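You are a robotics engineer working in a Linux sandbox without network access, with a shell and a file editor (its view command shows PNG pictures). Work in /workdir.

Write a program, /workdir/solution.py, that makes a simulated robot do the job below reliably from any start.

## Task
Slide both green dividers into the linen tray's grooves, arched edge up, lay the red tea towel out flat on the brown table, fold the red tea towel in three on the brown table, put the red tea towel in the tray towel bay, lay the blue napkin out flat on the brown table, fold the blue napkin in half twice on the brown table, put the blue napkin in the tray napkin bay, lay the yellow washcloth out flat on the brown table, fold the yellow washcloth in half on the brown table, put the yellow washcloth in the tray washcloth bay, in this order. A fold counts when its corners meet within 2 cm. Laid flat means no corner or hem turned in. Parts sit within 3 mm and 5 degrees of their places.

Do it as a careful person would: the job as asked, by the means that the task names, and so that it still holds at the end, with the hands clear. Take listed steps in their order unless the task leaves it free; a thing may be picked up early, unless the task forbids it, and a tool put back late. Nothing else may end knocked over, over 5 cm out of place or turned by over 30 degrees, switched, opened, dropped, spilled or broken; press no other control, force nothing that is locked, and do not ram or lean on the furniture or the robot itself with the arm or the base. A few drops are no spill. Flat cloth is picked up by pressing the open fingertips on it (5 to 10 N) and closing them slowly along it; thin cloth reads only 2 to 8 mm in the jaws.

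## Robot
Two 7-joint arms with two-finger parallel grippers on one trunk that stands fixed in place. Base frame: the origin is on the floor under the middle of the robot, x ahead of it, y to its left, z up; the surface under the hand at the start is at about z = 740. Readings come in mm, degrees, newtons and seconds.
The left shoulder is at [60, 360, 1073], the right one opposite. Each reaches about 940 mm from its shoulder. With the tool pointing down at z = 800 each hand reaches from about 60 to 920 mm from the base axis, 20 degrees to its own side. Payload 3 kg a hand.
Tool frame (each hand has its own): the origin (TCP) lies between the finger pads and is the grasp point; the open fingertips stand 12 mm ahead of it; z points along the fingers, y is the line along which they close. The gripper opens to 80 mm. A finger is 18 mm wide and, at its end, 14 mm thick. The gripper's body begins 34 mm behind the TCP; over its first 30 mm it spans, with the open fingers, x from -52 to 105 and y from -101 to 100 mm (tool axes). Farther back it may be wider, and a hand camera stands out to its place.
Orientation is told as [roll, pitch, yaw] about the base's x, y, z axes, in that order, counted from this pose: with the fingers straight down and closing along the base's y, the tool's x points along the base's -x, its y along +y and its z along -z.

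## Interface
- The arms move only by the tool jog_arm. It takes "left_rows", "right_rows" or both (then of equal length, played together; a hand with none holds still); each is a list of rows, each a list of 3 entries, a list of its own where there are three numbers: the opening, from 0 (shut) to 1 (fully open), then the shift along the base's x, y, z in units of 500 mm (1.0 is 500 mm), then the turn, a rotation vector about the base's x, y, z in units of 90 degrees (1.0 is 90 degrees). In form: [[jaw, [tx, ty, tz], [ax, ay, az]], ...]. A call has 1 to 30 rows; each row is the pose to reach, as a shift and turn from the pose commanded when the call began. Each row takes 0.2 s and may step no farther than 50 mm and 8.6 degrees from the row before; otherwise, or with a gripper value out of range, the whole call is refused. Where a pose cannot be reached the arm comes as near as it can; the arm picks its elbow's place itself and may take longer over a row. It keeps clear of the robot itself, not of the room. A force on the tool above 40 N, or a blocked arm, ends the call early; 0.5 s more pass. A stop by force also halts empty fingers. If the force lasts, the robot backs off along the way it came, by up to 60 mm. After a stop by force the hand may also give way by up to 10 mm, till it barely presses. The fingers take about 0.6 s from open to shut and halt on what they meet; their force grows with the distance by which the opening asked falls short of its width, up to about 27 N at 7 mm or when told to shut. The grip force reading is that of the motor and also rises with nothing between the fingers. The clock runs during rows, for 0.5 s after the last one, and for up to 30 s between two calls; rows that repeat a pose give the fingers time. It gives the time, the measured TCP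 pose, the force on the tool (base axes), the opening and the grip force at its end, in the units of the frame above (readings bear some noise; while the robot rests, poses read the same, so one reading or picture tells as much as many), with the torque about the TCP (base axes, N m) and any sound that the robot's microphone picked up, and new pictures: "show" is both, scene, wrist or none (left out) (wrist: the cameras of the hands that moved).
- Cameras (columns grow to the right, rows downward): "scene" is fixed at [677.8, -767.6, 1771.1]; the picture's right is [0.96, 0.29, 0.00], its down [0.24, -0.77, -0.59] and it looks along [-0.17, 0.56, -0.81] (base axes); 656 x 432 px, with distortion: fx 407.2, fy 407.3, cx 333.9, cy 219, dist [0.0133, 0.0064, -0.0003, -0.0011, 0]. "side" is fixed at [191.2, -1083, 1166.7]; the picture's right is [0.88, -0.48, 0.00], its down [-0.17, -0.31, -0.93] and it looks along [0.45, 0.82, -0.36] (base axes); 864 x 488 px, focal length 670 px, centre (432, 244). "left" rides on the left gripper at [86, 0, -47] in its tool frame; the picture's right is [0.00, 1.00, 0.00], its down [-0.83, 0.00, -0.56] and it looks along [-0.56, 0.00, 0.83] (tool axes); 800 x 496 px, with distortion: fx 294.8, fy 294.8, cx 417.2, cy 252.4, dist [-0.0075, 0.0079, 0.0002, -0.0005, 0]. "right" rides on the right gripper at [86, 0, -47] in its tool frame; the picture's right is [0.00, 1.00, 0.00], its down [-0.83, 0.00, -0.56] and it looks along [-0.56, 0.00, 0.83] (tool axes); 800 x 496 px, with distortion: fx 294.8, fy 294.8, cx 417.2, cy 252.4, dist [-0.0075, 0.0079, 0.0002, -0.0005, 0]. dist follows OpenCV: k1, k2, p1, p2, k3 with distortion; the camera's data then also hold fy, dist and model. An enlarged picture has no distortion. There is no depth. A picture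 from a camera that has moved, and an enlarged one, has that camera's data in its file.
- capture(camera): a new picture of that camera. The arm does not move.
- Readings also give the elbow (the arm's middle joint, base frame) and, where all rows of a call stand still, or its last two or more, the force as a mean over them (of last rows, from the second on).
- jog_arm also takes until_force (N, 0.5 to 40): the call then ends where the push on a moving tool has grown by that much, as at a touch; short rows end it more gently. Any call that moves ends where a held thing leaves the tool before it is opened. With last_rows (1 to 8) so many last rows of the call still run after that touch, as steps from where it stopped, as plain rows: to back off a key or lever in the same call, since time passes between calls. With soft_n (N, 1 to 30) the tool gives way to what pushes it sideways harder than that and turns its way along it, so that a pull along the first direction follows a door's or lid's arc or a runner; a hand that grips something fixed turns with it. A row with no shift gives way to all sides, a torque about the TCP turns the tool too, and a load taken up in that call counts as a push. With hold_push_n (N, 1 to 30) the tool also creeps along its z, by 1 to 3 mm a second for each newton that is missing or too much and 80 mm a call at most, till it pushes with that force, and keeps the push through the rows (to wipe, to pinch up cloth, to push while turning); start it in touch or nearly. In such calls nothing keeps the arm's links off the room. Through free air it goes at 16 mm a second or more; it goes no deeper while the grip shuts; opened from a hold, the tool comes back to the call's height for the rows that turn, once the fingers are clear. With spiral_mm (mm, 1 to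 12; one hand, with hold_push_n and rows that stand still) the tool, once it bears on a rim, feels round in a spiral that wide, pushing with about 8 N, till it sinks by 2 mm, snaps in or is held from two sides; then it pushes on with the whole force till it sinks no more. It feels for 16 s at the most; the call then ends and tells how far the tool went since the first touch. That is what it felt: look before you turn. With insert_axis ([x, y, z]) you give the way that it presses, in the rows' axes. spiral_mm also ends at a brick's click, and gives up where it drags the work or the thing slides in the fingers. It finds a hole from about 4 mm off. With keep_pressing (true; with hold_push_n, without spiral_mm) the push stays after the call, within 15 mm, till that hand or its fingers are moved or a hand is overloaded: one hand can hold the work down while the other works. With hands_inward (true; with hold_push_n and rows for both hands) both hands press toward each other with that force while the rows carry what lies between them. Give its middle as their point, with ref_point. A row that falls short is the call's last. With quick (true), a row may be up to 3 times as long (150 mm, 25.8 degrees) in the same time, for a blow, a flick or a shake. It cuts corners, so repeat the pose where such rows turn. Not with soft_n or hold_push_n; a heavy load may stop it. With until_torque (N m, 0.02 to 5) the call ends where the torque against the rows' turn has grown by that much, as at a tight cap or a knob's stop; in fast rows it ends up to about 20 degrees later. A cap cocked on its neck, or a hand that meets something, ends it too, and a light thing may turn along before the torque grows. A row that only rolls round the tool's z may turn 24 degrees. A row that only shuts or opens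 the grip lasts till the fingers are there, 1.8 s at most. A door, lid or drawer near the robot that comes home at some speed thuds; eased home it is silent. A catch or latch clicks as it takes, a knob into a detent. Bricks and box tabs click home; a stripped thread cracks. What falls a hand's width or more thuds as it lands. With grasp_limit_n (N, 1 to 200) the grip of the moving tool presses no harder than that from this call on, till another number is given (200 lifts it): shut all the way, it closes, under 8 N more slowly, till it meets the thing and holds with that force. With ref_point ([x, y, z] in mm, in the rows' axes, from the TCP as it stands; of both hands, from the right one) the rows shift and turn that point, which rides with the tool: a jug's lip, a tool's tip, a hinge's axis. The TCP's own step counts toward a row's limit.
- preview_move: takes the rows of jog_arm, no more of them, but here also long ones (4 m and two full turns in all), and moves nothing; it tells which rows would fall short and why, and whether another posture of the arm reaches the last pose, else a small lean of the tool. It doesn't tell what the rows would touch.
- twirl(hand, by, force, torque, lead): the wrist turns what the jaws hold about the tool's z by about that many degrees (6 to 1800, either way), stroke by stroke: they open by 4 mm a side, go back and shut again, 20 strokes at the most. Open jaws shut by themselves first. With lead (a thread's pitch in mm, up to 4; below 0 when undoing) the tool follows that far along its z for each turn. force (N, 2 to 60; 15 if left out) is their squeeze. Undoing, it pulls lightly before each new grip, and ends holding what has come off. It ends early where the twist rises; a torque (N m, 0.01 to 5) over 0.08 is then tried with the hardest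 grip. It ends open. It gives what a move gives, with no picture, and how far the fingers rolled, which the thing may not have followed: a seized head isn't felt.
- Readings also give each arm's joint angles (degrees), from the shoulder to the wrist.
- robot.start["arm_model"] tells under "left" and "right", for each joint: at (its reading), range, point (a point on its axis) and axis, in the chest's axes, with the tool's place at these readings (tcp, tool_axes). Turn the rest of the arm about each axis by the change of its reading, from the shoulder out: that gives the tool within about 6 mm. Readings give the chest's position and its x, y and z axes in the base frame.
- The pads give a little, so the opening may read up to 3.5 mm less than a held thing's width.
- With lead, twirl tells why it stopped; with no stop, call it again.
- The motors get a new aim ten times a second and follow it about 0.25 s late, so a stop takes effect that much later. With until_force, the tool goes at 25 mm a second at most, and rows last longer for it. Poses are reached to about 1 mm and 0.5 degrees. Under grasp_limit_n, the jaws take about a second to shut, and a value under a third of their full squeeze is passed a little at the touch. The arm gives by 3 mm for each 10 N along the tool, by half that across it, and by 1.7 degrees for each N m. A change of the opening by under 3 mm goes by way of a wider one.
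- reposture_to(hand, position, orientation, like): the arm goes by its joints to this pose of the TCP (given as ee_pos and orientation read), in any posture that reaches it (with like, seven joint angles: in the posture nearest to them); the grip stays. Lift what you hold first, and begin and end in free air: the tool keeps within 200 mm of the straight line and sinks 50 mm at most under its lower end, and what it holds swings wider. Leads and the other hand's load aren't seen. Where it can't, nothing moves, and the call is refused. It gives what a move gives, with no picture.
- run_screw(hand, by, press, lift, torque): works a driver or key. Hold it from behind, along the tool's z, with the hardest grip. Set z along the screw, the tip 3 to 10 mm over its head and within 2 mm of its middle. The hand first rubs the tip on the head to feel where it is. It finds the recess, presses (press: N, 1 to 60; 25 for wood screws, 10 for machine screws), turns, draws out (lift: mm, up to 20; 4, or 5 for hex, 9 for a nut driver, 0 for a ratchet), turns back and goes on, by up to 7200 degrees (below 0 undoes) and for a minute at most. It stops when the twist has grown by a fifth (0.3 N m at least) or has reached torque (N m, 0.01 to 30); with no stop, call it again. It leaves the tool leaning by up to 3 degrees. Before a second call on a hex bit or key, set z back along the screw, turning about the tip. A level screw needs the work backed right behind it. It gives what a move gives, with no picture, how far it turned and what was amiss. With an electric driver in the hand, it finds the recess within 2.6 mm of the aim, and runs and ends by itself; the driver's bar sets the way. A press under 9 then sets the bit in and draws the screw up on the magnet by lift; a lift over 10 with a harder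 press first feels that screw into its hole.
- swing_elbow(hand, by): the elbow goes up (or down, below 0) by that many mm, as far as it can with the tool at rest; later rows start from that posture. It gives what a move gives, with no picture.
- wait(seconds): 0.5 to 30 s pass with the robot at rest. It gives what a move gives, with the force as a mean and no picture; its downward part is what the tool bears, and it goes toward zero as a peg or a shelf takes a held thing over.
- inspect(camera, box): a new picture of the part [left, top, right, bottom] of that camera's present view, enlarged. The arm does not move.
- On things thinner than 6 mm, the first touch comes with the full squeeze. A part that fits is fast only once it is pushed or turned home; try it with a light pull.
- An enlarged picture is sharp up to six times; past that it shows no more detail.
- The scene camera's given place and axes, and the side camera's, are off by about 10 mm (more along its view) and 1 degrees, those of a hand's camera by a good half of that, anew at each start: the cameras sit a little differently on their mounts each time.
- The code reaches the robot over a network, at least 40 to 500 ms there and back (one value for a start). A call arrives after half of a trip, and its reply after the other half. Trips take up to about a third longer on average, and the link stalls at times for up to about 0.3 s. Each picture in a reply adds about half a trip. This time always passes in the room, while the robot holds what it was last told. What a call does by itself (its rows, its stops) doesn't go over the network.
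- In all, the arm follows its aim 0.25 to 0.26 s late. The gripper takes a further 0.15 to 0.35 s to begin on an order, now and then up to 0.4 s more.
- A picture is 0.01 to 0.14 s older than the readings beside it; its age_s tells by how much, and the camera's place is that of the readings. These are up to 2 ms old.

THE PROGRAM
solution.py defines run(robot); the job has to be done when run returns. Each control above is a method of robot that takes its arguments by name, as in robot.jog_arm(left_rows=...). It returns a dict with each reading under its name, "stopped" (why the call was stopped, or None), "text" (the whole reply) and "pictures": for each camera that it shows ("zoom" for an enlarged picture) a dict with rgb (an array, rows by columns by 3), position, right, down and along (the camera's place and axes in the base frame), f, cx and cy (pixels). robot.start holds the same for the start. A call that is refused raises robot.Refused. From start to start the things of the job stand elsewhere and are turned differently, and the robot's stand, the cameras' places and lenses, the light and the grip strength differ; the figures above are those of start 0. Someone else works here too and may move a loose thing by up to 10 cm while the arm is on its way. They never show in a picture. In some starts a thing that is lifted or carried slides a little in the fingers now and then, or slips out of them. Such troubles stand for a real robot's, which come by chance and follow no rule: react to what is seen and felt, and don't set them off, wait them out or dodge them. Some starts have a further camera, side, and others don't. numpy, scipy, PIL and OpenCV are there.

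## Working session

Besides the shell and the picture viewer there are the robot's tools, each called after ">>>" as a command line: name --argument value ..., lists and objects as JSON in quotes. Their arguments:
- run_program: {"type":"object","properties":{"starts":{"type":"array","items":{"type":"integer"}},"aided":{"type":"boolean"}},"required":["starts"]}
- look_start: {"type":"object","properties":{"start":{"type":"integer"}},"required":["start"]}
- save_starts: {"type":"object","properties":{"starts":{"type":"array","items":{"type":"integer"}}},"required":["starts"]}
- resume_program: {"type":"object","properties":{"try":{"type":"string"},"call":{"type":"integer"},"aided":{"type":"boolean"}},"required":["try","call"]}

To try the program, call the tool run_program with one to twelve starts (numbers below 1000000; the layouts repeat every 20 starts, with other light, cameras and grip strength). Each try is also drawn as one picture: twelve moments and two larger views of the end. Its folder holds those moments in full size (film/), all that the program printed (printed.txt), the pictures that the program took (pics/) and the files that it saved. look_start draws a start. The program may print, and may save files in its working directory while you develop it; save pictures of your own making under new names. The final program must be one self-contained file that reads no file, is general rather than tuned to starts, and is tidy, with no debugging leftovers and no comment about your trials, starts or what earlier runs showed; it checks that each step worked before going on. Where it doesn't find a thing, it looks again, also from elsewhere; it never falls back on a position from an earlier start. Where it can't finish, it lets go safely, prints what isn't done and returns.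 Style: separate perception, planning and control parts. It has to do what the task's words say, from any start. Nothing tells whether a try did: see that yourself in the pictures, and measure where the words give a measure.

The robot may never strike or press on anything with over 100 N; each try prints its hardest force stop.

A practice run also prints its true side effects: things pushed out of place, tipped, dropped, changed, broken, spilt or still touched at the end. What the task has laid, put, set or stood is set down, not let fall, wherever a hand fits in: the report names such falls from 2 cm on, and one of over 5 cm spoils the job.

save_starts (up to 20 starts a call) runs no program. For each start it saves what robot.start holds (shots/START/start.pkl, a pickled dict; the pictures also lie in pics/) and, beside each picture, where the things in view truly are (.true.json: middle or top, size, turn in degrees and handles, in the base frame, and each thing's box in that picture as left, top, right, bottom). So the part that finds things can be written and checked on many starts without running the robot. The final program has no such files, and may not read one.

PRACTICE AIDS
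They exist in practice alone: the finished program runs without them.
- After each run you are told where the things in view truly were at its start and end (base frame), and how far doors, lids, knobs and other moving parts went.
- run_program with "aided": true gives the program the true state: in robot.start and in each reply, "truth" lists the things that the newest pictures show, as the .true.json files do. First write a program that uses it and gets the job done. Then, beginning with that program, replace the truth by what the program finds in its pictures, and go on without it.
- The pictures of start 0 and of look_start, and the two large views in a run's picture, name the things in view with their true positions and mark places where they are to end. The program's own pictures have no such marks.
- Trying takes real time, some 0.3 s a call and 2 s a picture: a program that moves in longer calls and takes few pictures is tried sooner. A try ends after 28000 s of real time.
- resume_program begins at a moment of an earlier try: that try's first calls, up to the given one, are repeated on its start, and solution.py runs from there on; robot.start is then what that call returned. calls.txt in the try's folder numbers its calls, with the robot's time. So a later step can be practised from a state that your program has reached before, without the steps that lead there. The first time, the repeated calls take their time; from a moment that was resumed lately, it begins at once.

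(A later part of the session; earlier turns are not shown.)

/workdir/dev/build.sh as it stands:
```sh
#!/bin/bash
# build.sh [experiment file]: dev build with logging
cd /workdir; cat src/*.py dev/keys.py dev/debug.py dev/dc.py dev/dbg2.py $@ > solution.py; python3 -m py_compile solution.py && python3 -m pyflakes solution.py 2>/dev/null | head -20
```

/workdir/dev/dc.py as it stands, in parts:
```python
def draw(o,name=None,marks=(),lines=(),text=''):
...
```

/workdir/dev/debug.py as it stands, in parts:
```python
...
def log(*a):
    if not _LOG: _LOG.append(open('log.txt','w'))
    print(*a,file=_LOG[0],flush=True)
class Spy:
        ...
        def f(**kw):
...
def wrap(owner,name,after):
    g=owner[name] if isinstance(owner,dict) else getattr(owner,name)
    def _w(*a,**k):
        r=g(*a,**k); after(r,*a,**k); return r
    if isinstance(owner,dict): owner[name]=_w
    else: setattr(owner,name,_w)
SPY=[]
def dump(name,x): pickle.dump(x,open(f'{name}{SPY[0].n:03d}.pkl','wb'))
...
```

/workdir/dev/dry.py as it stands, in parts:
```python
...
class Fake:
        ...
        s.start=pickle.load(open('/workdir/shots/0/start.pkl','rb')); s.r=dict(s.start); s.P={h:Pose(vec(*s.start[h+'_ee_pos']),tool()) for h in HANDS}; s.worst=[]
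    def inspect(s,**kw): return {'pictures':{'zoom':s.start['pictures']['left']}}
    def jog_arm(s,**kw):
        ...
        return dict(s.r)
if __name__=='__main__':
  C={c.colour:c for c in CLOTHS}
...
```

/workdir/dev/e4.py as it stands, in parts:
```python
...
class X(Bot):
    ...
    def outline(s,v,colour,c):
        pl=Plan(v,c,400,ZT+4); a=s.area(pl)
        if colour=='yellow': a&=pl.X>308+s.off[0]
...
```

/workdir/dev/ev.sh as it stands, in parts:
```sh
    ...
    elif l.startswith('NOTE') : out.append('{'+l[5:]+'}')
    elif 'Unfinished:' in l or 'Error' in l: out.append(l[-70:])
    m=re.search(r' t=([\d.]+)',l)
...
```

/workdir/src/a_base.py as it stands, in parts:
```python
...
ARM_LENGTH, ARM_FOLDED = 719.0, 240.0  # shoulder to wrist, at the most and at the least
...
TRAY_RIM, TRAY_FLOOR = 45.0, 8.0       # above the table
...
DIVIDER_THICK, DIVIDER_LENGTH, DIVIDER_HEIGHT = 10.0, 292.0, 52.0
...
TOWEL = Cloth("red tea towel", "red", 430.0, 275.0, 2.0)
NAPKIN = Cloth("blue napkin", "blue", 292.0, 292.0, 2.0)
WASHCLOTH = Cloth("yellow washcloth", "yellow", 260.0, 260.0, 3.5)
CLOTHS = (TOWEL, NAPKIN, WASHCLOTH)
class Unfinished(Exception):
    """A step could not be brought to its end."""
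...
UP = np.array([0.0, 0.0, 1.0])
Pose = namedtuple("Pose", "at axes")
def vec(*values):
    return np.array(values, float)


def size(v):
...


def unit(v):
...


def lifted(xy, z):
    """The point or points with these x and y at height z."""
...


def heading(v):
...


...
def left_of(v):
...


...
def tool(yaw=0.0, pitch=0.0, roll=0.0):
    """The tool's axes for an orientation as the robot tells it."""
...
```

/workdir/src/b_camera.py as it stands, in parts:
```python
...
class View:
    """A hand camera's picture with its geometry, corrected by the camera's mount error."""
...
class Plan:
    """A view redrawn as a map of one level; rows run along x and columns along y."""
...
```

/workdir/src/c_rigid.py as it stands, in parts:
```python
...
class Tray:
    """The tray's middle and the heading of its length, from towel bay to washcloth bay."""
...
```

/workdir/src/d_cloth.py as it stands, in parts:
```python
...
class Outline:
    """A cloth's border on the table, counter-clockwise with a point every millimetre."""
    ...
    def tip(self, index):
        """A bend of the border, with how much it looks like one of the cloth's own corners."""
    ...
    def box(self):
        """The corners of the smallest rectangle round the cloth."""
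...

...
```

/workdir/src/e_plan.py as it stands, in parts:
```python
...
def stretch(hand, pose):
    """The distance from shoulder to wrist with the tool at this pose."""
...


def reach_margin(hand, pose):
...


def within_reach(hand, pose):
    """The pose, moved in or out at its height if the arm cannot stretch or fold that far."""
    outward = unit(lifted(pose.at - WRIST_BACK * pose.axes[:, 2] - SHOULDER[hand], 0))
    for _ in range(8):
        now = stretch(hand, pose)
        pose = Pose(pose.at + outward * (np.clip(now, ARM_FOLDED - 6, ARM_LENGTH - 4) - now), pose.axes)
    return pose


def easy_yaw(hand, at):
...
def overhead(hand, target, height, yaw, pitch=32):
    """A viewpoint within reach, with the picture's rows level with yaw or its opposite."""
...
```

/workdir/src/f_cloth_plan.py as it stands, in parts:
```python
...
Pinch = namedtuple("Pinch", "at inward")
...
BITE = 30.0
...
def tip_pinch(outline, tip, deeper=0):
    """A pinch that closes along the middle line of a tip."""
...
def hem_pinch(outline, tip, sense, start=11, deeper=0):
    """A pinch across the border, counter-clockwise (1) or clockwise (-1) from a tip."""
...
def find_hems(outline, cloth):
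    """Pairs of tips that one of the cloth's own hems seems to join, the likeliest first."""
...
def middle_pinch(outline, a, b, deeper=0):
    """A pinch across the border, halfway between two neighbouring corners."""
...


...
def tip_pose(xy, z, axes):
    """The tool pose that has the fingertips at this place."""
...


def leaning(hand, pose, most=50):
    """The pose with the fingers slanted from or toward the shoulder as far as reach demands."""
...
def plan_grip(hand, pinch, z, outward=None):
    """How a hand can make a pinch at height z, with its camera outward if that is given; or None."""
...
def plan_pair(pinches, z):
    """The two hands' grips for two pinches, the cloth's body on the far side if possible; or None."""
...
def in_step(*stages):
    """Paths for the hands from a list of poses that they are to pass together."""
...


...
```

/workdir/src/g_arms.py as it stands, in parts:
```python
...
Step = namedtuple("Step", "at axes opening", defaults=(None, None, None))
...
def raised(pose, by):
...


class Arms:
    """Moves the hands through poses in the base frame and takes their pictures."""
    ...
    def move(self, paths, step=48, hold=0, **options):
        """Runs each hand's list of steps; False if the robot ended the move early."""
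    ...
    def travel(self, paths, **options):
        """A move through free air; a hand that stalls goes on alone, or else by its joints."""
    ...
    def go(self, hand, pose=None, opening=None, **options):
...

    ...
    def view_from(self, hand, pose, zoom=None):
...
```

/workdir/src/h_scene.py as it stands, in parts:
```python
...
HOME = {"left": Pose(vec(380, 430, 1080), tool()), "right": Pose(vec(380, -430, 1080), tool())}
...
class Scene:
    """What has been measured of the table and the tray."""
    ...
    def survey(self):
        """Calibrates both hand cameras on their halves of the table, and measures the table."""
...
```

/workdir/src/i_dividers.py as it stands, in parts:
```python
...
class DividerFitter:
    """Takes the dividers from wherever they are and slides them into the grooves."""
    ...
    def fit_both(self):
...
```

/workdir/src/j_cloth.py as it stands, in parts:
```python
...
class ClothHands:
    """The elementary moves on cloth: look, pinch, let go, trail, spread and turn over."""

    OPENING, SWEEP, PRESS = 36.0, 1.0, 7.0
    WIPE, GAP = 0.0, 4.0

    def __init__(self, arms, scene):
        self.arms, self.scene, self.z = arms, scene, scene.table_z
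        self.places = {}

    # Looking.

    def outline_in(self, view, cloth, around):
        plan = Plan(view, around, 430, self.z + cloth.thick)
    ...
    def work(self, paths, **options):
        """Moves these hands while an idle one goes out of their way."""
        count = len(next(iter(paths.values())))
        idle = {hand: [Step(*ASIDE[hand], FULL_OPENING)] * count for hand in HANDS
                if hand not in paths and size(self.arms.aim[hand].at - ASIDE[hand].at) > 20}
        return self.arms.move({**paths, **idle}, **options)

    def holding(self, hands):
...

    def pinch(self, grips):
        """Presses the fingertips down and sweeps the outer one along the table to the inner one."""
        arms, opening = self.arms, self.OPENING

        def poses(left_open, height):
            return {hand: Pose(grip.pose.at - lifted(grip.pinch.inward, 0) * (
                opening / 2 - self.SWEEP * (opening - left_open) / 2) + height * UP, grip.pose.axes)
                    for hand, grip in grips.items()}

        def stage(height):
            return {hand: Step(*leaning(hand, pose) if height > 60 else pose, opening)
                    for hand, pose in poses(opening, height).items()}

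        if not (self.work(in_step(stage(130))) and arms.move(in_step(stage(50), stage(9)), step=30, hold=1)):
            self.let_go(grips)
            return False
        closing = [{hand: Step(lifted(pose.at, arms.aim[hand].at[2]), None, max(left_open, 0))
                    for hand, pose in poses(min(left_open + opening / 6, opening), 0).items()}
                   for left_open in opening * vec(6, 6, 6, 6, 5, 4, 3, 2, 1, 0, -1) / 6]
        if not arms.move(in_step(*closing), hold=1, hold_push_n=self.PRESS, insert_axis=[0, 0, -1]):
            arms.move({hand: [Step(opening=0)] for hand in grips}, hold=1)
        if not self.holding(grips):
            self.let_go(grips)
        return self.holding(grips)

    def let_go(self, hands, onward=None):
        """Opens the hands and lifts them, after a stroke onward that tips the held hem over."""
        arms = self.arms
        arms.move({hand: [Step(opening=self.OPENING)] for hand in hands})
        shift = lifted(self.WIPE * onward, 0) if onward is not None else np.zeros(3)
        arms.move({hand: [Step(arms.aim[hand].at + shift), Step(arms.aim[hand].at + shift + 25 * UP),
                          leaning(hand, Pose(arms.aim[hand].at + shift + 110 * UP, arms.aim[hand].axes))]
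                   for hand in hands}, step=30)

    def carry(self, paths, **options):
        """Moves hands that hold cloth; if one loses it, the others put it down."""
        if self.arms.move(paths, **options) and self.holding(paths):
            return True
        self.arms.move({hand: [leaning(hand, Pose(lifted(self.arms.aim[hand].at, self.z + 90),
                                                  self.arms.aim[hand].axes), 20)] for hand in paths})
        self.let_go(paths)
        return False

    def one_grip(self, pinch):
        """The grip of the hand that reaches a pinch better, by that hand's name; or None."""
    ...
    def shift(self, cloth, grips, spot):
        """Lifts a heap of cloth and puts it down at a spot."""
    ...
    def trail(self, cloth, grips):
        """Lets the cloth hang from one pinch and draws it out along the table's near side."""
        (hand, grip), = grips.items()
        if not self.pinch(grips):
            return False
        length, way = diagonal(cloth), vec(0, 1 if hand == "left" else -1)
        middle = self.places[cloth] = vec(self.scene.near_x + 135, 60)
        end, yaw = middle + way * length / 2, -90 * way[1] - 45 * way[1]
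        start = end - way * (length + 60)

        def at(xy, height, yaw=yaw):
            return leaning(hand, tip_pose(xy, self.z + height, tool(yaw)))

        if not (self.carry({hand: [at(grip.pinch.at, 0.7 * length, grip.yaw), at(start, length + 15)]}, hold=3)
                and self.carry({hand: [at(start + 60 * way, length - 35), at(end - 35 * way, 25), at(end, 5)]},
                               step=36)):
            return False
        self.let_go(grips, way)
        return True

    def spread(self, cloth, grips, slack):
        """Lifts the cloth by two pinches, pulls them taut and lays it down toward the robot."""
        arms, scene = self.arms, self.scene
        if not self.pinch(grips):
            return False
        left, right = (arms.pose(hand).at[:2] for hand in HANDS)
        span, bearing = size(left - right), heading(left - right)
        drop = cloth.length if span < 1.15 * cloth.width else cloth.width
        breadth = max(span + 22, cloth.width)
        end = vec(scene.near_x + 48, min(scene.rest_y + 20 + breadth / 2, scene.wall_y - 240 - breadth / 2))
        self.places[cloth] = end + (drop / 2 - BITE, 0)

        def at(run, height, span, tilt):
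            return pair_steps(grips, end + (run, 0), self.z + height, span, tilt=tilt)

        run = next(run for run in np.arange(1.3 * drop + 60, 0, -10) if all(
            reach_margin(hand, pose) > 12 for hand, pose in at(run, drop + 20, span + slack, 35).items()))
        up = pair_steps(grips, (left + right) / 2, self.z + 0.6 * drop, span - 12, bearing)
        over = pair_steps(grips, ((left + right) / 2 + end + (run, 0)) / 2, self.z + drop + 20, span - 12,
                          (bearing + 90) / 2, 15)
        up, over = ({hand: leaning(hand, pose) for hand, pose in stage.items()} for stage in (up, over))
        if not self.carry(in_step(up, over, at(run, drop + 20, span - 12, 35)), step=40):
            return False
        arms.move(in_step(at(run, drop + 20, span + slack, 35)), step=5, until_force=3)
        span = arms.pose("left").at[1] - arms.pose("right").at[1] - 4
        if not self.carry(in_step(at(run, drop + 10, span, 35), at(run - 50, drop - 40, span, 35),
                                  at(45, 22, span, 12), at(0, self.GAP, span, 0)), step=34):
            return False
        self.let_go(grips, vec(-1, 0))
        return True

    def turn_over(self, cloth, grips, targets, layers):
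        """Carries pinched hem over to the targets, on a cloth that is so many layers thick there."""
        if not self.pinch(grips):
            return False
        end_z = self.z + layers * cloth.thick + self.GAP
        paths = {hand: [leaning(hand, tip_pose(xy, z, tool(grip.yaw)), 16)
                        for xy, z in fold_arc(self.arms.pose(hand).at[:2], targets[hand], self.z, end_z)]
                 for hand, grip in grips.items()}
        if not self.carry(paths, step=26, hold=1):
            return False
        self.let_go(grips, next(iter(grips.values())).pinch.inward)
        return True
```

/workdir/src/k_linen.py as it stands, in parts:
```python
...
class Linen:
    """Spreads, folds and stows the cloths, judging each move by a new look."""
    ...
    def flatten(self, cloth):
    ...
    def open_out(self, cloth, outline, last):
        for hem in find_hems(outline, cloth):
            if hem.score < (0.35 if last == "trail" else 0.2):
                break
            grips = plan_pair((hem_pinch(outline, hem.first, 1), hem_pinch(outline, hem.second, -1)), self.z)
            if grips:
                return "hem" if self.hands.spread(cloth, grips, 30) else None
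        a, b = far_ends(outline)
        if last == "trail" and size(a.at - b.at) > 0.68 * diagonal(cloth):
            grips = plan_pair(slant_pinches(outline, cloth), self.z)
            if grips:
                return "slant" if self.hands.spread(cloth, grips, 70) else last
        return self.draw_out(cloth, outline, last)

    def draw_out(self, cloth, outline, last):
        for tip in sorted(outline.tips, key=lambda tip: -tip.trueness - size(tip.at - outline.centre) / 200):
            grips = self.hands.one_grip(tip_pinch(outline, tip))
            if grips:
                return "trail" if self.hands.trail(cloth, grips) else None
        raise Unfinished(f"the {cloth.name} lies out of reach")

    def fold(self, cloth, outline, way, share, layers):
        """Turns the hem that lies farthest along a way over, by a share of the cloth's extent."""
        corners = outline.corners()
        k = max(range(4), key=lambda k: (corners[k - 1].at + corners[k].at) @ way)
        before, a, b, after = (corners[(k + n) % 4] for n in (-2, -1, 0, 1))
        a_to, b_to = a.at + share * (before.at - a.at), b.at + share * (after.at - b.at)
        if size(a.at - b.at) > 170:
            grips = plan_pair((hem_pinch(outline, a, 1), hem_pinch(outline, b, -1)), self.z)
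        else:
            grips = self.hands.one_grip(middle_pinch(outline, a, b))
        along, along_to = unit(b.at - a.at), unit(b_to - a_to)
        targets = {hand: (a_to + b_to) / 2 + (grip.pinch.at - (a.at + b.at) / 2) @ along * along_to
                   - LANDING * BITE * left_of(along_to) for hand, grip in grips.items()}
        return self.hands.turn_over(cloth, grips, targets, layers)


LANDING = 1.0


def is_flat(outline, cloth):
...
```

```bash
cd /workdir && python3 - <<'EOF'
def sub(f,a,b,n=1):
    s=open(f).read(); assert s.count(a)>=1,(f,a); open(f,'w').write(s.replace(a,b) if n==0 else s.replace(a,b,n))
sub('src/e_plan.py','''        now = stretch(hand, pose)
        pose = Pose(pose.at + outward * (np.clip(now, ARM_FOLDED - 6, ARM_LENGTH - 4) - now), pose.axes)
''','''        now = stretch(hand, pose)
        if ARM_FOLDED - 6 <= now <= ARM_LENGTH - 4:
            break
        pose = Pose(pose.at + outward * (np.clip(now, ARM_FOLDED - 6, ARM_LENGTH - 4) - now), pose.axes)
''')
s=open('src/j_cloth.py').read()
a=s.index('    def pinch(self'); b=s.index('    def carry(')
s=s[:a]+'''    def pinch(self, grips):
        """Presses the fingertips down and shuts them slowly, the inner one staying in its place."""
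        arms, opening = self.arms, self.OPENING

        def place(grip, left_open):
            return grip.pose.at - lifted(grip.pinch.inward, 0) * (opening - self.SWEEP * (opening - left_open)) / 2

        def hover(height):
            poses = {hand: Pose(place(grip, opening) + height * UP, grip.pose.axes) for hand, grip in grips.items()}
            return {hand: Step(*leaning(hand, pose) if height > 60 else pose, opening)
                    for hand, pose in poses.items()}

        def shut(placed, left_open):
            return {hand: Step(lifted(place(grip, placed), arms.aim[hand].at[2]), None, left_open)
                    for hand, grip in grips.items()}

        if not (self.work(in_step(hover(130))) and arms.move(in_step(hover(50), hover(12)), step=30, hold=1)):
            self.let_go(grips)
            return False
        stages, width = [shut(opening, opening)] * 5, opening
        for _ in range(3):
            widths = np.linspace(width, 0, max(round(width / 5), 1) + 1)
            for before, after in zip(widths, widths[1:]):
                if self.SWEEP == 0 or not stages:
                    stages += [shut(after, after)]
                elif self.STEPWISE:
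                    stages += [shut(after, before), shut(after, after)]
                else:
                    stages += [shut(before, after)]
            if arms.move(in_step(*stages, shut(0, 0)), hold_push_n=self.PRESS, insert_axis=[0, 0, -1]):
                break
            stages, width = [], min(map(arms.width, grips))
        held = self.holding(grips)
        self.misses = 0 if held else self.misses + 1
        if not held:
            self.let_go(grips)
        return held

    def let_go(self, hands, opening=36):
        arms = self.arms
        arms.move({hand: [Step(opening=opening)] for hand in hands})
        arms.move({hand: [raised(arms.aim[hand], 25), leaning(hand, raised(arms.aim[hand], 110))]
                   for hand in hands}, step=30)

'''+s[b:]
s=s.replace('''    OPENING, SWEEP, PRESS = 36.0, 1.0, 7.0
    WIPE, GAP = 0.0, 4.0
''','''    OPENING, SWEEP, PRESS, STEPWISE = 40.0, 1.0, 7.0, True
''').replace("self.places = {}","self.places, self.misses = {}, 0")
s=s.replace("return self.arms.move({**paths, **idle}, **options)","return self.arms.travel({**paths, **idle}, **options)")
s=s.replace("self.let_go(grips, way)","self.let_go(grips)").replace("self.let_go(grips, vec(-1, 0))","self.let_go(grips)")
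s=s.replace("self.let_go(grips, next(iter(grips.values())).pinch.inward)","self.let_go(grips)")
s=s.replace("end = vec(scene.near_x + 48, min(","end = vec(max(scene.near_x + 70, 372), min(")
s=s.replace("at(45, 22, span, 12), at(0, self.GAP, span, 0))","at(45, 26, span, 12), at(0, cloth.thick + 5, span, 0))")
s=s.replace("end_z = self.z + layers * cloth.thick + self.GAP","end_z = self.z + 2 * layers * cloth.thick + 7")
s=s.replace("at(end - 35 * way, 25), at(end, 5)]","at(end - 35 * way, 28), at(end, 9)]")
s+='''
    def lay_in(self, cloth, grip, length, layers):
        """Lets a folded cloth hang from one end and lays it lengthwise into its bay."""
        tray, floor_z = self.scene.tray, self.z + TRAY_FLOOR
        bay, hang = tray.bay(CLOTHS.index(cloth)), length - BITE
        way = -tray.across * np.sign(tray.across[1])
        yaw = heading(way) + 90
        if reach_margin("right", tip_pose(bay + way * length / 2, floor_z, tool(yaw))) < 25:
            way = -way
        end, start = bay + way * (length / 2 - BITE), bay - way * (length / 2 + 4)
        clear_z = floor_z + DIVIDER_HEIGHT + hang + 35
        rest_z = floor_z + layers * cloth.thick + 8

        def at(xy, z, yaw=yaw):
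            return leaning("right", tip_pose(xy, z, tool(yaw)))

        if not self.pinch({"right": grip}):
            return False
        over = grip.pinch.at + 0.8 * hang * grip.pinch.inward
        self.places[cloth] = over
        if not self.carry({"right": [at(over, self.z + hang, grip.yaw), at(over, clear_z, grip.yaw)]}, step=30):
            return False
        self.mark("hang")
        self.places[cloth] = bay
        if not self.carry({"right": [at(bay, clear_z), at(bay, clear_z), at(bay, clear_z),
                                     at(bay, floor_z + hang + 15), at(start, floor_z + hang + 15)]}, step=30, hold=2):
            return False
        self.mark("in")
        if not self.carry({"right": [at(start + 8 * way, floor_z + hang), at(start + 45 * way, floor_z + hang - 22),
                                     at(end - 25 * way, rest_z + 30), at(end, rest_z)]}, step=18, hold=1):
            return False
        self.mark("laid")
        self.let_go(["right"], 26)
        return True

    def mark(self, what):
        pass
'''
open('src/j_cloth.py','w').write(s)

s=open('src/k_linen.py').read()
s=s.replace('''            grips = plan_pair((hem_pinch(outline, hem.first, 1), hem_pinch(outline, hem.second, -1)), self.z)
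            if grips:
                return "hem" if self.hands.spread(cloth, grips, 30) else None
''','''            long = size(hem.first.at - hem.second.at) > 1.15 * cloth.width
            if long and outline.area > 0.8 * cloth.length * cloth.width:
                continue
            grips = plan_pair((hem_pinch(outline, hem.first, 1, deeper=deeper),
                               hem_pinch(outline, hem.second, -1, deeper=deeper)), self.z)
            if grips:
                return "hem" if self.hands.spread(cloth, grips, 30) else None
''').replace('''        for hem in find_hems(outline, cloth):
''','''        deeper = 8 * self.hands.misses
        for hem in find_hems(outline, cloth) if self.hands.misses < 3 else []:
''')
s=s.replace('''        for tip in sorted(outline.tips, key=lambda tip: -tip.trueness - size(tip.at - outline.centre) / 200):
            grips = self.hands.one_grip(tip_pinch(outline, tip))
            if grips:
                return "trail" if self.hands.trail(cloth, grips) else None
        raise Unfinished(f"the {cloth.name} lies out of reach")
''','''        misses = self.hands.misses
        tips = sorted(outline.tips, key=lambda tip: -tip.trueness - size(tip.at - outline.centre) / 200)
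        options = list(filter(None, (self.hands.one_grip(tip_pinch(outline, tip, 12 * (misses % 2))) for tip in tips)))
        if not options:
            raise Unfinished(f"the {cloth.name} lies out of reach")
        return "trail" if self.hands.trail(cloth, options[misses // 2 % len(options)]) else None
''')
s=s.replace('''        along, along_to = unit(b.at''','''        if not grips:
            return False
        along, along_to = unit(b.at''')
s=s.replace('''                   - LANDING * BITE * left_of(along_to) for hand, grip in grips.items()}''','''                   - (LANDING * BITE + (1 - self.hands.SWEEP) * 12) * left_of(along_to) for hand, grip in grips.items()}''')
s=s.replace('''

LANDING = 1.0''','''
    def stow(self, cloth, outline, layers):
        corners = outline.corners()
        k = min(range(4), key=lambda k: (corners[k - 1].at + corners[k].at)[1])
        pinch = middle_pinch(outline, corners[k - 1], corners[k])
        length = np.ptp(outline.points @ pinch.inward)
        grip = plan_grip("right", pinch, self.z, outward=vec(-1, 0))
        return self.hands.lay_in(cloth, grip, length, layers)


LANDING = 1.0''')
open('src/k_linen.py','w').write(s)
EOF
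cat > dev/dbg2.py <<'EOF'
# ---- cloth dev hooks
def snap(arms,hands,tag):
    for h in hands:
        p=SPY[0].r.inspect(camera=h,box=[267,230,567,416])['pictures']['zoom']
        cv2.imwrite(f'f{SPY[0].n:03d}_{tag}_{h[0]}.jpg',cv2.resize(p['rgb'][:,:,::-1],(400,248),interpolation=cv2.INTER_AREA))
def far_snap(at,tag,half=230):
    "zoom of the fixed cameras round a place; refreshes the truth"
    for cam in ('scene','side'):
        c=SPY[0].start['pictures'].get(cam)
        if not c: continue
        d=at-vec(*c['position']); z=d@c['along']; u=c['cx']+c['f']*(d@c['right'])/z; v=c['cy']+c['f']*(d@c['down'])/z; r=c['f']*half/z
        H,W=c['rgb'].shape[:2]; u=np.clip(u,r*1.2,W-r*1.2); v=np.clip(v,r,H-r)
        p=SPY[0].inspect(camera=cam,box=[int(u-r*1.2),int(v-r),int(u+r*1.2),int(v+r)])['pictures']['zoom']
        cv2.imwrite(f's{SPY[0].n:03d}_{tag}_{cam}.jpg',cv2.resize(p['rgb'][:,:,::-1],(480,400),interpolation=cv2.INTER_AREA))
LAST={}
def _looked(o,s,cloth):
    c=o.corners(); sides=[round(size(c[k].at-c[k-1].at)) for k in range(4)]
    H=find_hems(o,cloth)
    log('   LOOK',cloth.colour,'area %.3f'%(o.area/cloth.length/cloth.width),'sides',sides,'true',[round(t.trueness,2) for t in c],'hems',[round(h.score,2) for h in H[:3]],'at',o.centre)
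    LAST.update(o=o,name=f'o{SPY[0].n:03d}{cloth.colour[0]}.jpg',text=' '.join(map(str,sides)))
    draw(o,LAST['name'],text=LAST['text'])
    if SAVE: pickle.dump((cv2.imencode('.png',o.plan.rgb)[1],o.plan.origin,np.packbits(o.plan.seen),cloth.colour,s.scene.near_x,s.scene.wall_y),open(f'p{SPY[0].n:03d}.pkl','wb'))
SAVE=True; SNAP=False
wrap(ClothHands,'look',_looked)
_hold=ClothHands.holding
def _holding(s,hands):
    LAST['w']=[s.arms.width(h) for h in hands]; return _hold(s,hands)
ClothHands.holding=_holding
def _pinched(r,s,grips,*a,**k):
    who=sys._getframe(2).f_code.co_name; P=[g.pinch for g in grips.values()]
    log('   PINCH',who,r,LAST.get('w'))
    if 'o' in LAST: draw(LAST['o'],LAST['name'],marks=[p.at for p in P],lines=[(p.at,p.at-30*p.inward) for p in P],text=LAST['text']+' '+who[:6]+('' if r else ' X'))
    if who in ('turn_over','lay_in') and LAST.get('snap'):
        snap(s.arms,list(grips),'pinch')
wrap(ClothHands,'pinch',_pinched)
def quick_scene(robot):
    arms=Arms(robot); scene=Scene(arms); scene.survey()
    arms.go("left", HOME["left"]); DividerFitter(arms, scene).fit_both()
    log('scene',scene.table_z,scene.near_x,scene.wall_y,scene.rest_y)
    return arms,scene
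def truth(cloth,tag=''):
    t=SPY[0].T.get(cloth.name); log('   TRUTH',tag,cloth.colour,{k:v for k,v in (t or {}).items() if k not in('name','box')})
EOF
cat > dev/x3.py <<'EOF'
def EXP(robot,key):
    global BITE,is_flat
    var=(key//3)%4
    BITE,ClothHands.OPENING,ClothHands.SWEEP,ClothHands.STEPWISE=[(30,40,1,1),(30,40,0,1),(38,48,1,1),(30,40,1,0)][var]
    arms,scene=quick_scene(robot); L=Linen(arms,scene); H=L.hands
    order=list(CLOTHS[key%3:]+CLOTHS[:key%3]); L.waiting=order[:]
    LAST['snap']=1; n={}
    H.mark=lambda what: far_snap(arms.pose('right').at-(0,0,120 if what!='laid' else 0),what)
    lk=ClothHands.look
    def look(s,c):
        n[c]=n.get(c,0)+1
        if n[c]>17: raise Unfinished('enough')
        return lk(s,c)
    ClothHands.look=look
    def is_flat(o,c):
        cs=o.corners(); b=o.box(); sides=sorted([size(b[0]-b[1]),size(b[1]-b[2])])
        ok=min(t.trueness for t in cs)>0.2 and o.area>0.94*sides[0]*sides[1] and sides[0]>0.93*c.width and sides[1]>0.9*c.length
        return ok and (c is not TOWEL or np.ptp(b[:,0])>np.ptp(b[:,1]))
    for cloth in order:
        try:
            o=L.flatten(cloth); truth(cloth,'flat'); n[cloth]=0
            steps={TOWEL:[((1,0),0.655,1),((-1,0),1,1.5)],NAPKIN:[((1,0),1,1),((0,1),1,2)],WASHCLOTH:[((1,0),1,1)]}[cloth]
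            for way,share,layers in steps:
                for _ in range(2):
                    ok=L.fold(cloth,o,vec(*way),share,layers); H.places[cloth]=o.centre; o=H.look(cloth); truth(cloth,'fold')
                    log('NOTE',LAST['text'])
                    if ok: break
            for _ in range(2):
                if L.stow(cloth,o,{TOWEL:3,NAPKIN:4,WASHCLOTH:2}[cloth]): break
                o=H.look(cloth)
            bay=scene.tray.bay(CLOTHS.index(cloth))
            v=arms.view_from('right',overhead('right',lifted(bay,750),330,180),0.72); truth(cloth,'bay')
            pickle.dump(v.__dict__,open(f'bay_{cloth.colour}.pkl','wb'))
            cv2.imwrite(f'b{SPY[0].n:03d}{cloth.colour[0]}.jpg',Plan(v,bay,190,755).rgb[:,:,::-1])
        except Unfinished as e:
            log('Unfinished:',e)
            if cloth is order[-1]: break
            n[cloth]=0; o=H.look(cloth)
            g=plan_grip('left',Pinch(o.centre,vec(1,0)),740)
            if g: H.shift(cloth,{'left':g},vec(400,-170))
        L.waiting.remove(cloth)
EOF
dev/build.sh dev/x3.py && cat > /tmp/d2.py <<'EOF'
exec(open('/workdir/dev/dry.py').read().replace("__name__=='__main__'","0"))
import time
far_snap=lambda *a,**k:None
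snap=lambda *a,**k:None
def rect(x0,x1,y0,y1):
    class P: pass
    p=Plan.__new__(Plan); p.origin=vec(100,-300); p.cell=1.; st=np.arange(860.); p.xy=p.origin+np.stack(np.meshgrid(st,st,indexing='ij'),-1); p.seen=np.ones((860,860),bool); p.rgb=np.zeros((860,860,3),np.uint8)
    return Outline(p,(p.xy[...,0]>x0)&(p.xy[...,0]<x1)&(p.xy[...,1]>y0)&(p.xy[...,1]<y1))
for ry in (-55,-25,16):
  fk=Fake(); sp=Spy(fk); SPY[:]=[sp]; arms=Arms(sp); sc=Scene(arms); sc.table_z,sc.near_x,sc.wall_y,sc.rest_y,sc.tray=740,300,628,ry,Tray((625,-480),0)
  sc.first_views['left']=View(fk.start['pictures']['left']); L=Linen(arms,sc); y=ry+20
  def T(name,f):
    t0=fk.r['t']; c=time.time(); fk.worst=[]; r=f(); print(ry,name,r,round(fk.r['t']-t0),round(time.time()-c,1),len(fk.worst),fk.worst[:1],end=' | ')
  T('towel long',lambda:L.open_out(TOWEL,rect(342,617,y,y+430),'hem'))
  T('towel1',lambda:L.fold(TOWEL,rect(342,772,y,y+275),vec(1,0),.655,1))
  T('towel2',lambda:L.fold(TOWEL,rect(342,627,y,y+275),vec(-1,0),1,1.5))
  T('stow',lambda:L.stow(TOWEL,rect(484,627,y,y+275),3))
  T('nap1',lambda:L.fold(NAPKIN,rect(342,634,y,y+292),vec(1,0),1,1))
  T('nap2',lambda:L.fold(NAPKIN,rect(342,488,y,y+292),vec(0,1),1,2))
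  T('stow',lambda:L.stow(NAPKIN,rect(342,488,y,y+146),4))
  T('stow',lambda:L.stow(WASHCLOTH,rect(342,472,y,y+260),2))
  T('trail',lambda:L.draw_out(TOWEL,rect(400,520,250,400),None)); print()
EOF
python3 /tmp/d2.py
```

```text
-55 towel long hem 28 0.5 0 [] | -55 towel1 True 17 0.6 0 [] | -55 towel2 True 16 0.6 0 [] | -55 stow True 30 0.3 0 [] | -55 nap1 True 18 0.4 0 [] | -55 nap2 True 18 0.3 0 [] | -55 stow True 27 0.3 0 [] | -55 stow True 31 0.3 0 [] | -55 trail trail 27 0.3 0 [] | 
-25 towel long hem 27 0.7 0 [] | -25 towel1 True 17 0.8 0 [] | -25 towel2 True 16 0.7 0 [] | -25 stow True 31 0.4 0 [] | -25 nap1 True 18 0.6 0 [] | -25 nap2 True 18 0.3 0 [] | -25 stow True 27 0.3 0 [] | -25 stow True 31 0.3 0 [] | -25 trail trail 27 0.3 0 [] | 
16 towel long hem 27 0.7 0 [] | 16 towel1 True 17 0.8 0 [] | 16 towel2 True 16 0.7 0 [] | 16 stow True 31 0.4 0 [] | 16 nap1 True 18 0.6 0 [] | 16 nap2 True 18 0.4 0 [] | 16 stow True 27 0.4 0 [] | 16 stow True 31 0.3 0 [] | 16 trail trail 27 0.2 0 [] | 
```

>>> run_program --starts '[0,1,2,3,4,5,6,7,8,9,10,11]' --aided true

```text
start 0: the program ran to its end; ended at 1580 s after 522 calls; force stops 0; side effects: none; picture: runs/010_start0/film.png
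truly, at the start (base frame, mm): tray divider middle [779.0, -143.0, 771.0], turned 1.0 degrees; tray divider middle [827.0, -142.0, 771.0], turned 1.0 degrees; red tea towel middle [449.0, 341.0, 761.0]; brown table top [655.0, -60.0, 740.0], turned 90.0 degrees; tray towel bay top [434.0, -480.0, 748.0], turned 90.0 degrees; blue napkin middle [675.0, 374.0, 756.0]; tray napkin bay top [625.0, -480.0, 748.0], turned 90.0 degrees; yellow washcloth middle [716.0, 123.0, 758.0]; tray washcloth bay top [817.0, -480.0, 748.0], turned 90.0 degrees; slotted rest middle [803.0, -142.0, 750.0], turned -89.0 degrees; linen tray middle [625.0, -480.0, 762.0], turned 0.0 degrees
truly, at the end (base frame, mm): tray divider middle [723.0, -480.0, 774.0], turned 0.0 degrees; tray divider middle [528.0, -481.0, 774.0], turned 0.0 degrees; red tea towel middle [375.0, -169.0, 754.0]; brown table top [655.0, -60.0, 740.0], turned 90.0 degrees; tray towel bay top [434.0, -480.0, 748.0], turned 90.0 degrees; blue napkin middle [383.0, -161.0, 775.0]; tray napkin bay top [625.0, -480.0, 748.0], turned 90.0 degrees; yellow washcloth middle [831.0, -502.0, 761.0]; tray washcloth bay top [817.0, -480.0, 748.0], turned 90.0 degrees; linen tray middle [625.0, -480.0, 762.0], turned 0.0 degrees; slotted rest middle [806.0, -142.0, 750.0], turned -90.0 degrees

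start 1: the program ran to its end; ended at 378 s after 194 calls; force stops 0; side effects: none; picture: runs/010_start1/film.png
truly, at the start (base frame, mm): tray divider middle [652.0, -155.0, 771.0], turned 9.0 degrees; tray divider middle [699.0, -147.0, 771.0], turned 9.0 degrees; red tea towel middle [449.0, 341.0, 761.0]; brown table top [655.0, -60.0, 740.0], turned 90.0 degrees; tray towel bay top [434.0, -480.0, 748.0], turned 90.0 degrees; blue napkin middle [675.0, 374.0, 756.0]; tray napkin bay top [625.0, -480.0, 748.0], turned 90.0 degrees; yellow washcloth middle [716.0, 123.0, 758.0]; tray washcloth bay top [817.0, -480.0, 748.0], turned 90.0 degrees; slotted rest middle [675.0, -151.0, 750.0], turned -81.0 degrees; linen tray middle [625.0, -480.0, 762.0], turned 0.0 degrees
truly, at the end (base frame, mm): tray divider middle [724.0, -481.0, 774.0], turned 0.0 degrees; tray divider middle [528.0, -481.0, 774.0], turned 0.0 degrees; red tea towel middle [459.0, 505.0, 759.0]; brown table top [655.0, -60.0, 740.0], turned 90.0 degrees; tray towel bay top [434.0, -480.0, 748.0], turned 90.0 degrees; blue napkin middle [508.0, 52.0, 744.0]; tray napkin bay top [625.0, -480.0, 748.0], turned 90.0 degrees; yellow washcloth middle [733.0, 495.0, 756.0]; tray washcloth bay top [817.0, -480.0, 748.0], turned 90.0 degrees; slotted rest middle [676.0, -151.0, 750.0], turned -81.0 degrees
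^^^^^^^
  File "solution.py", line 1749, in look
    return lk(s,c)
  File "solution.py", line 1664, in _w
    r=g(*a,**k); after(r,*a,**k); return r
  File "solution.py", line 1325, in look
    raise Unfinished(f"the {cloth.name} was not found")
<run_path>.Unfinished: the blue napkin was not found

start 2: the program ran to its end; ended at 1030 s after 355 calls; force stops 0; side effects: none; picture: runs/010_start2/film.png
truly, at the start (base frame, mm): tray divider middle [682.0, -152.0, 771.0], turned 24.0 degrees; tray divider middle [726.0, -133.0, 771.0], turned 24.0 degrees; red tea towel middle [449.0, 341.0, 761.0]; brown table top [655.0, -60.0, 740.0], turned 90.0 degrees; tray towel bay top [434.0, -480.0, 748.0], turned 90.0 degrees; blue napkin middle [675.0, 374.0, 756.0]; tray napkin bay top [625.0, -480.0, 748.0], turned 90.0 degrees; yellow washcloth middle [716.0, 123.0, 758.0]; tray washcloth bay top [817.0, -480.0, 748.0], turned 90.0 degrees; slotted rest middle [704.0, -142.0, 750.0], turned -66.0 degrees; linen tray middle [625.0, -480.0, 762.0], turned 0.0 degrees
truly, at the end (base frame, mm): tray divider middle [724.0, -480.0, 774.0], turned 0.0 degrees; tray divider middle [527.0, -481.0, 774.0], turned 0.0 degrees; red tea towel middle [391.0, -160.0, 759.0]; brown table top [655.0, -60.0, 740.0], turned 90.0 degrees; tray towel bay top [434.0, -480.0, 748.0], turned 90.0 degrees; blue napkin middle [421.0, 55.0, 746.0]; tray napkin bay top [625.0, -480.0, 748.0], turned 90.0 degrees; yellow washcloth middle [828.0, -505.0, 761.0]; tray washcloth bay top [817.0, -480.0, 748.0], turned 90.0 degrees; linen tray middle [625.0, -480.0, 762.0], turned 0.0 degrees; slotted rest middle [703.0, -143.0, 750.0], turned -66.0 degrees

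start 3: the program ran to its end; ended at 1246 s after 424 calls; force stops 1, the hardest at 40 N; side effects: none; picture: runs/010_start3/film.png
truly, at the start (base frame, mm): tray divider middle [644.0, -118.0, 771.0], turned 0.0 degrees; tray divider middle [692.0, -118.0, 771.0], turned 0.0 degrees; red tea towel middle [449.0, 340.0, 761.0]; brown table top [655.0, -60.0, 740.0], turned 90.0 degrees; tray towel bay top [434.0, -480.0, 748.0], turned 90.0 degrees; blue napkin middle [675.0, 374.0, 756.0]; tray napkin bay top [625.0, -480.0, 748.0], turned 90.0 degrees; yellow washcloth middle [716.0, 122.0, 758.0]; tray washcloth bay top [817.0, -480.0, 748.0], turned 90.0 degrees; slotted rest middle [668.0, -118.0, 750.0], turned -90.0 degrees; linen tray middle [625.0, -480.0, 762.0], turned 0.0 degrees
truly, at the end (base frame, mm): tray divider middle [724.0, -481.0, 774.0], turned 0.0 degrees; tray divider middle [527.0, -480.0, 774.0], turned 0.0 degrees; red tea towel middle [457.0, -454.0, 768.0]; brown table top [655.0, -60.0, 740.0], turned 90.0 degrees; tray towel bay top [434.0, -480.0, 748.0], turned 90.0 degrees; blue napkin middle [633.0, -458.0, 768.0]; tray napkin bay top [625.0, -480.0, 748.0], turned 90.0 degrees; yellow washcloth middle [837.0, -546.0, 764.0]; tray washcloth bay top [817.0, -480.0, 748.0], turned 90.0 degrees; linen tray middle [625.0, -480.0, 762.0], turned 0.0 degrees

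start 4: the program ran to its end; ended at 1226 s after 389 calls; force stops 1, the hardest at 40 N; side effects: none; picture: runs/010_start4/film.png
truly, at the start (base frame, mm): tray divider middle [728.0, -74.0, 771.0], turned -1.0 degrees; tray divider middle [776.0, -75.0, 771.0], turned -1.0 degrees; red tea towel middle [399.0, 390.0, 761.0]; brown table top [605.0, -10.0, 740.0], turned 90.0 degrees; tray towel bay top [384.0, -430.0, 748.0], turned 90.0 degrees; blue napkin middle [625.0, 424.0, 756.0]; tray napkin bay top [575.0, -430.0, 748.0], turned 90.0 degrees; yellow washcloth middle [666.0, 172.0, 758.0]; tray washcloth bay top [767.0, -430.0, 748.0], turned 90.0 degrees; linen tray middle [575.0, -430.0, 762.0], turned 0.0 degrees; slotted rest middle [752.0, -75.0, 750.0], turned -91.0 degrees
truly, at the end (base frame, mm): tray divider middle [673.0, -431.0, 774.0], turned 0.0 degrees; tray divider middle [477.0, -431.0, 774.0], turned 0.0 degrees; red tea towel middle [395.0, 111.0, 748.0]; brown table top [605.0, -10.0, 740.0], turned 90.0 degrees; tray towel bay top [384.0, -430.0, 748.0], turned 90.0 degrees; blue napkin middle [584.0, -425.0, 760.0]; tray napkin bay top [575.0, -430.0, 748.0], turned 90.0 degrees; yellow washcloth middle [777.0, -413.0, 760.0]; tray washcloth bay top [767.0, -430.0, 748.0], turned 90.0 degrees; linen tray middle [575.0, -430.0, 762.0], turned 0.0 degrees

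start 5: the program ran to its end; ended at 1116 s after 386 calls; force stops 1, the hardest at 40 N; side effects: pressed on panelling with the arm or base; picture: runs/010_start5/film.png
truly, at the start (base frame, mm): tray divider middle [786.0, -131.0, 771.0], turned 2.0 degrees; tray divider middle [834.0, -129.0, 771.0], turned 2.0 degrees; red tea towel middle [449.0, 340.0, 761.0]; brown table top [655.0, -60.0, 740.0], turned 90.0 degrees; tray towel bay top [434.0, -480.0, 748.0], turned 90.0 degrees; blue napkin middle [675.0, 374.0, 756.0]; tray napkin bay top [625.0, -480.0, 748.0], turned 90.0 degrees; yellow washcloth middle [716.0, 122.0, 758.0]; tray washcloth bay top [817.0, -480.0, 748.0], turned 90.0 degrees; linen tray middle [625.0, -480.0, 762.0], turned 0.0 degrees; slotted rest middle [810.0, -130.0, 750.0], turned -88.0 degrees
truly, at the end (base frame, mm): tray divider middle [724.0, -480.0, 774.0], turned 0.0 degrees; tray divider middle [528.0, -479.0, 774.0], turned 0.0 degrees; red tea towel middle [397.0, -169.0, 759.0]; brown table top [655.0, -60.0, 740.0], turned 90.0 degrees; tray towel bay top [434.0, -480.0, 748.0], turned 90.0 degrees; blue napkin middle [635.0, -471.0, 756.0]; tray napkin bay top [625.0, -480.0, 748.0], turned 90.0 degrees; yellow washcloth middle [812.0, -581.0, 772.0]; tray washcloth bay top [817.0, -480.0, 748.0], turned 90.0 degrees; linen tray middle [625.0, -480.0, 762.0], turned 0.0 degrees

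start 6: the program ran to its end; ended at 1212 s after 402 calls; force stops 0; side effects: none; picture: runs/010_start6/film.png
truly, at the start (base frame, mm): tray divider middle [775.0, -142.0, 771.0], turned 16.0 degrees; tray divider middle [821.0, -129.0, 771.0], turned 16.0 degrees; red tea towel middle [449.0, 341.0, 761.0]; brown table top [655.0, -60.0, 740.0], turned 90.0 degrees; tray towel bay top [434.0, -480.0, 748.0], turned 90.0 degrees; blue napkin middle [675.0, 374.0, 756.0]; tray napkin bay top [625.0, -480.0, 748.0], turned 90.0 degrees; yellow washcloth middle [716.0, 123.0, 758.0]; tray washcloth bay top [817.0, -480.0, 748.0], turned 90.0 degrees; slotted rest middle [798.0, -136.0, 750.0], turned -74.0 degrees; linen tray middle [625.0, -480.0, 762.0], turned 0.0 degrees
truly, at the end (base frame, mm): tray divider middle [724.0, -480.0, 774.0], turned 0.0 degrees; tray divider middle [528.0, -479.0, 774.0], turned 0.0 degrees; red tea towel middle [422.0, -483.0, 757.0]; brown table top [655.0, -60.0, 740.0], turned 90.0 degrees; tray towel bay top [434.0, -480.0, 748.0], turned 90.0 degrees; blue napkin middle [401.0, -168.0, 760.0]; tray napkin bay top [625.0, -480.0, 748.0], turned 90.0 degrees; yellow washcloth middle [837.0, -558.0, 775.0]; tray washcloth bay top [817.0, -480.0, 748.0], turned 90.0 degrees; slotted rest middle [811.0, -359.0, 786.0], turned -90.0 degrees; linen tray middle [625.0, -480.0, 762.0], turned 0.0 degrees

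start 7: the program ran to its end; ended at 1264 s after 404 calls; force stops 0; side effects: none; picture: runs/010_start7/film.png
truly, at the start (base frame, mm): tray divider middle [790.0, -138.0, 771.0], turned 7.0 degrees; tray divider middle [838.0, -132.0, 771.0], turned 7.0 degrees; red tea towel middle [449.0, 341.0, 761.0]; brown table top [655.0, -60.0, 740.0], turned 90.0 degrees; tray towel bay top [434.0, -480.0, 748.0], turned 90.0 degrees; blue napkin middle [675.0, 374.0, 756.0]; tray napkin bay top [625.0, -480.0, 748.0], turned 90.0 degrees; yellow washcloth middle [716.0, 123.0, 758.0]; tray washcloth bay top [817.0, -480.0, 748.0], turned 90.0 degrees; linen tray middle [625.0, -480.0, 762.0], turned 0.0 degrees; slotted rest middle [814.0, -135.0, 750.0], turned -83.0 degrees
truly, at the end (base frame, mm): tray divider middle [724.0, -479.0, 774.0], turned 0.0 degrees; tray divider middle [528.0, -479.0, 774.0], turned 0.0 degrees; red tea towel middle [434.0, 9.0, 751.0]; brown table top [655.0, -60.0, 740.0], turned 90.0 degrees; tray towel bay top [434.0, -480.0, 748.0], turned 90.0 degrees; blue napkin middle [613.0, -454.0, 754.0]; tray napkin bay top [625.0, -480.0, 748.0], turned 90.0 degrees; yellow washcloth middle [818.0, -566.0, 771.0]; tray washcloth bay top [817.0, -480.0, 748.0], turned 90.0 degrees; linen tray middle [625.0, -480.0, 762.0], turned 0.0 degrees; slotted rest middle [816.0, -365.0, 785.0], turned -90.0 degrees

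start 8: the program ran to its end; ended at 377 s after 154 calls; force stops 0; side effects: none; picture: runs/010_start8/film.png
truly, at the start (base frame, mm): tray divider middle [615.0, -160.0, 771.0], turned 20.0 degrees; tray divider middle [661.0, -144.0, 771.0], turned 20.0 degrees; red tea towel middle [449.0, 340.0, 761.0]; brown table top [655.0, -60.0, 740.0], turned 90.0 degrees; tray towel bay top [434.0, -480.0, 748.0], turned 90.0 degrees; blue napkin middle [675.0, 374.0, 756.0]; tray napkin bay top [625.0, -480.0, 748.0], turned 90.0 degrees; yellow washcloth middle [716.0, 122.0, 758.0]; tray washcloth bay top [817.0, -480.0, 748.0], turned 90.0 degrees; slotted rest middle [638.0, -152.0, 750.0], turned -70.0 degrees; linen tray middle [625.0, -480.0, 762.0], turned 0.0 degrees
truly, at the end (base frame, mm): tray divider middle [724.0, -481.0, 774.0], turned 0.0 degrees; tray divider middle [527.0, -481.0, 774.0], turned 0.0 degrees; red tea towel middle [456.0, 504.0, 759.0]; brown table top [655.0, -60.0, 740.0], turned 90.0 degrees; tray towel bay top [434.0, -480.0, 748.0], turned 90.0 degrees; blue napkin middle [736.0, 516.0, 759.0]; tray napkin bay top [625.0, -480.0, 748.0], turned 90.0 degrees; yellow washcloth middle [822.0, -578.0, 767.0]; tray washcloth bay top [817.0, -480.0, 748.0], turned 90.0 degrees; slotted rest middle [637.0, -152.0, 750.0], turned -70.0 degrees
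^^
  File "solution.py", line 1749, in look
    return lk(s,c)
  File "solution.py", line 1664, in _w
    r=g(*a,**k); after(r,*a,**k); return r
  File "solution.py", line 1325, in look
    raise Unfinished(f"the {cloth.name} was not found")
<run_path>.Unfinished: the yellow washcloth was not found

start 9: the program ran to its end; ended at 1441 s after 513 calls; force stops 0; side effects: none; picture: runs/010_start9/film.png
truly, at the start (base frame, mm): tray divider middle [700.0, -126.0, 771.0], turned -20.0 degrees; tray divider middle [745.0, -143.0, 771.0], turned -20.0 degrees; red tea towel middle [449.0, 341.0, 761.0]; brown table top [655.0, -60.0, 740.0], turned 90.0 degrees; tray towel bay top [434.0, -480.0, 748.0], turned 90.0 degrees; blue napkin middle [675.0, 374.0, 756.0]; tray napkin bay top [625.0, -480.0, 748.0], turned 90.0 degrees; yellow washcloth middle [716.0, 123.0, 758.0]; tray washcloth bay top [817.0, -480.0, 748.0], turned 90.0 degrees; slotted rest middle [722.0, -135.0, 750.0], turned -110.0 degrees
truly, at the end (base frame, mm): tray divider middle [723.0, -480.0, 774.0], turned 0.0 degrees; tray divider middle [527.0, -481.0, 774.0], turned 0.0 degrees; red tea towel middle [388.0, -173.0, 752.0]; brown table top [655.0, -60.0, 740.0], turned 90.0 degrees; tray towel bay top [434.0, -480.0, 748.0], turned 90.0 degrees; blue napkin middle [419.0, -165.0, 770.0]; tray napkin bay top [625.0, -480.0, 748.0], turned 90.0 degrees; yellow washcloth middle [821.0, -568.0, 773.0]; tray washcloth bay top [817.0, -480.0, 748.0], turned 90.0 degrees; slotted rest middle [815.0, -355.0, 788.0], turned -90.0 degrees; linen tray middle [625.0, -480.0, 762.0], turned 0.0 degrees

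start 10: the program ran to its end; ended at 846 s after 340 calls; force stops 0; side effects: none; picture: runs/010_start10/film.png
truly, at the start (base frame, mm): tray divider middle [765.0, -152.0, 771.0], turned -9.0 degrees; tray divider middle [812.0, -159.0, 771.0], turned -9.0 degrees; red tea towel middle [449.0, 340.0, 761.0]; brown table top [655.0, -60.0, 740.0], turned 90.0 degrees; tray towel bay top [434.0, -480.0, 748.0], turned 90.0 degrees; blue napkin middle [675.0, 374.0, 756.0]; tray napkin bay top [625.0, -480.0, 748.0], turned 90.0 degrees; yellow washcloth middle [716.0, 122.0, 758.0]; tray washcloth bay top [817.0, -480.0, 748.0], turned 90.0 degrees; linen tray middle [625.0, -480.0, 762.0], turned 0.0 degrees; slotted rest middle [789.0, -156.0, 750.0], turned -99.0 degrees
truly, at the end (base frame, mm): tray divider middle [723.0, -480.0, 774.0], turned 0.0 degrees; tray divider middle [527.0, -481.0, 774.0], turned 0.0 degrees; red tea towel middle [400.0, -489.0, 762.0]; brown table top [655.0, -60.0, 740.0], turned 90.0 degrees; tray towel bay top [434.0, -480.0, 748.0], turned 90.0 degrees; blue napkin middle [642.0, -432.0, 763.0]; tray napkin bay top [625.0, -480.0, 748.0], turned 90.0 degrees; yellow washcloth middle [825.0, -572.0, 768.0]; tray washcloth bay top [817.0, -480.0, 748.0], turned 90.0 degrees; linen tray middle [625.0, -480.0, 762.0], turned 0.0 degrees

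start 11: the program ran to its end; ended at 331 s after 197 calls; force stops 0; side effects: none; picture: runs/010_start11/film.png
truly, at the start (base frame, mm): tray divider middle [762.0, -142.0, 771.0], turned 16.0 degrees; tray divider middle [808.0, -129.0, 771.0], turned 16.0 degrees; red tea towel middle [449.0, 341.0, 761.0]; brown table top [655.0, -60.0, 740.0], turned 90.0 degrees; tray towel bay top [434.0, -480.0, 748.0], turned 90.0 degrees; blue napkin middle [675.0, 374.0, 756.0]; tray napkin bay top [625.0, -480.0, 748.0], turned 90.0 degrees; yellow washcloth middle [716.0, 123.0, 758.0]; tray washcloth bay top [817.0, -480.0, 748.0], turned 90.0 degrees; slotted rest middle [785.0, -136.0, 750.0], turned -74.0 degrees; linen tray middle [625.0, -480.0, 762.0], turned 0.0 degrees
truly, at the end (base frame, mm): tray divider middle [724.0, -483.0, 774.0], turned 0.0 degrees; tray divider middle [529.0, -483.0, 774.0], turned 0.0 degrees; red tea towel middle [453.0, 457.0, 758.0]; brown table top [655.0, -60.0, 740.0], turned 90.0 degrees; tray towel bay top [435.0, -481.0, 748.0], turned 90.0 degrees; blue napkin middle [732.0, 520.0, 754.0]; tray napkin bay top [627.0, -482.0, 748.0], turned 90.0 degrees; yellow washcloth middle [473.0, 80.0, 745.0]; tray washcloth bay top [818.0, -483.0, 748.0], turned 90.0 degrees; slotted rest middle [785.0, -135.0, 750.0], turned -74.0 degrees
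^^
  File "solution.py", line 1749, in look
    return lk(s,c)
  File "solution.py", line 1664, in _w
    r=g(*a,**k); after(r,*a,**k); return r
  File "solution.py", line 1325, in look
    raise Unfinished(f"the {cloth.name} was not found")
<run_path>.Unfinished: the yellow washcloth was not found
```

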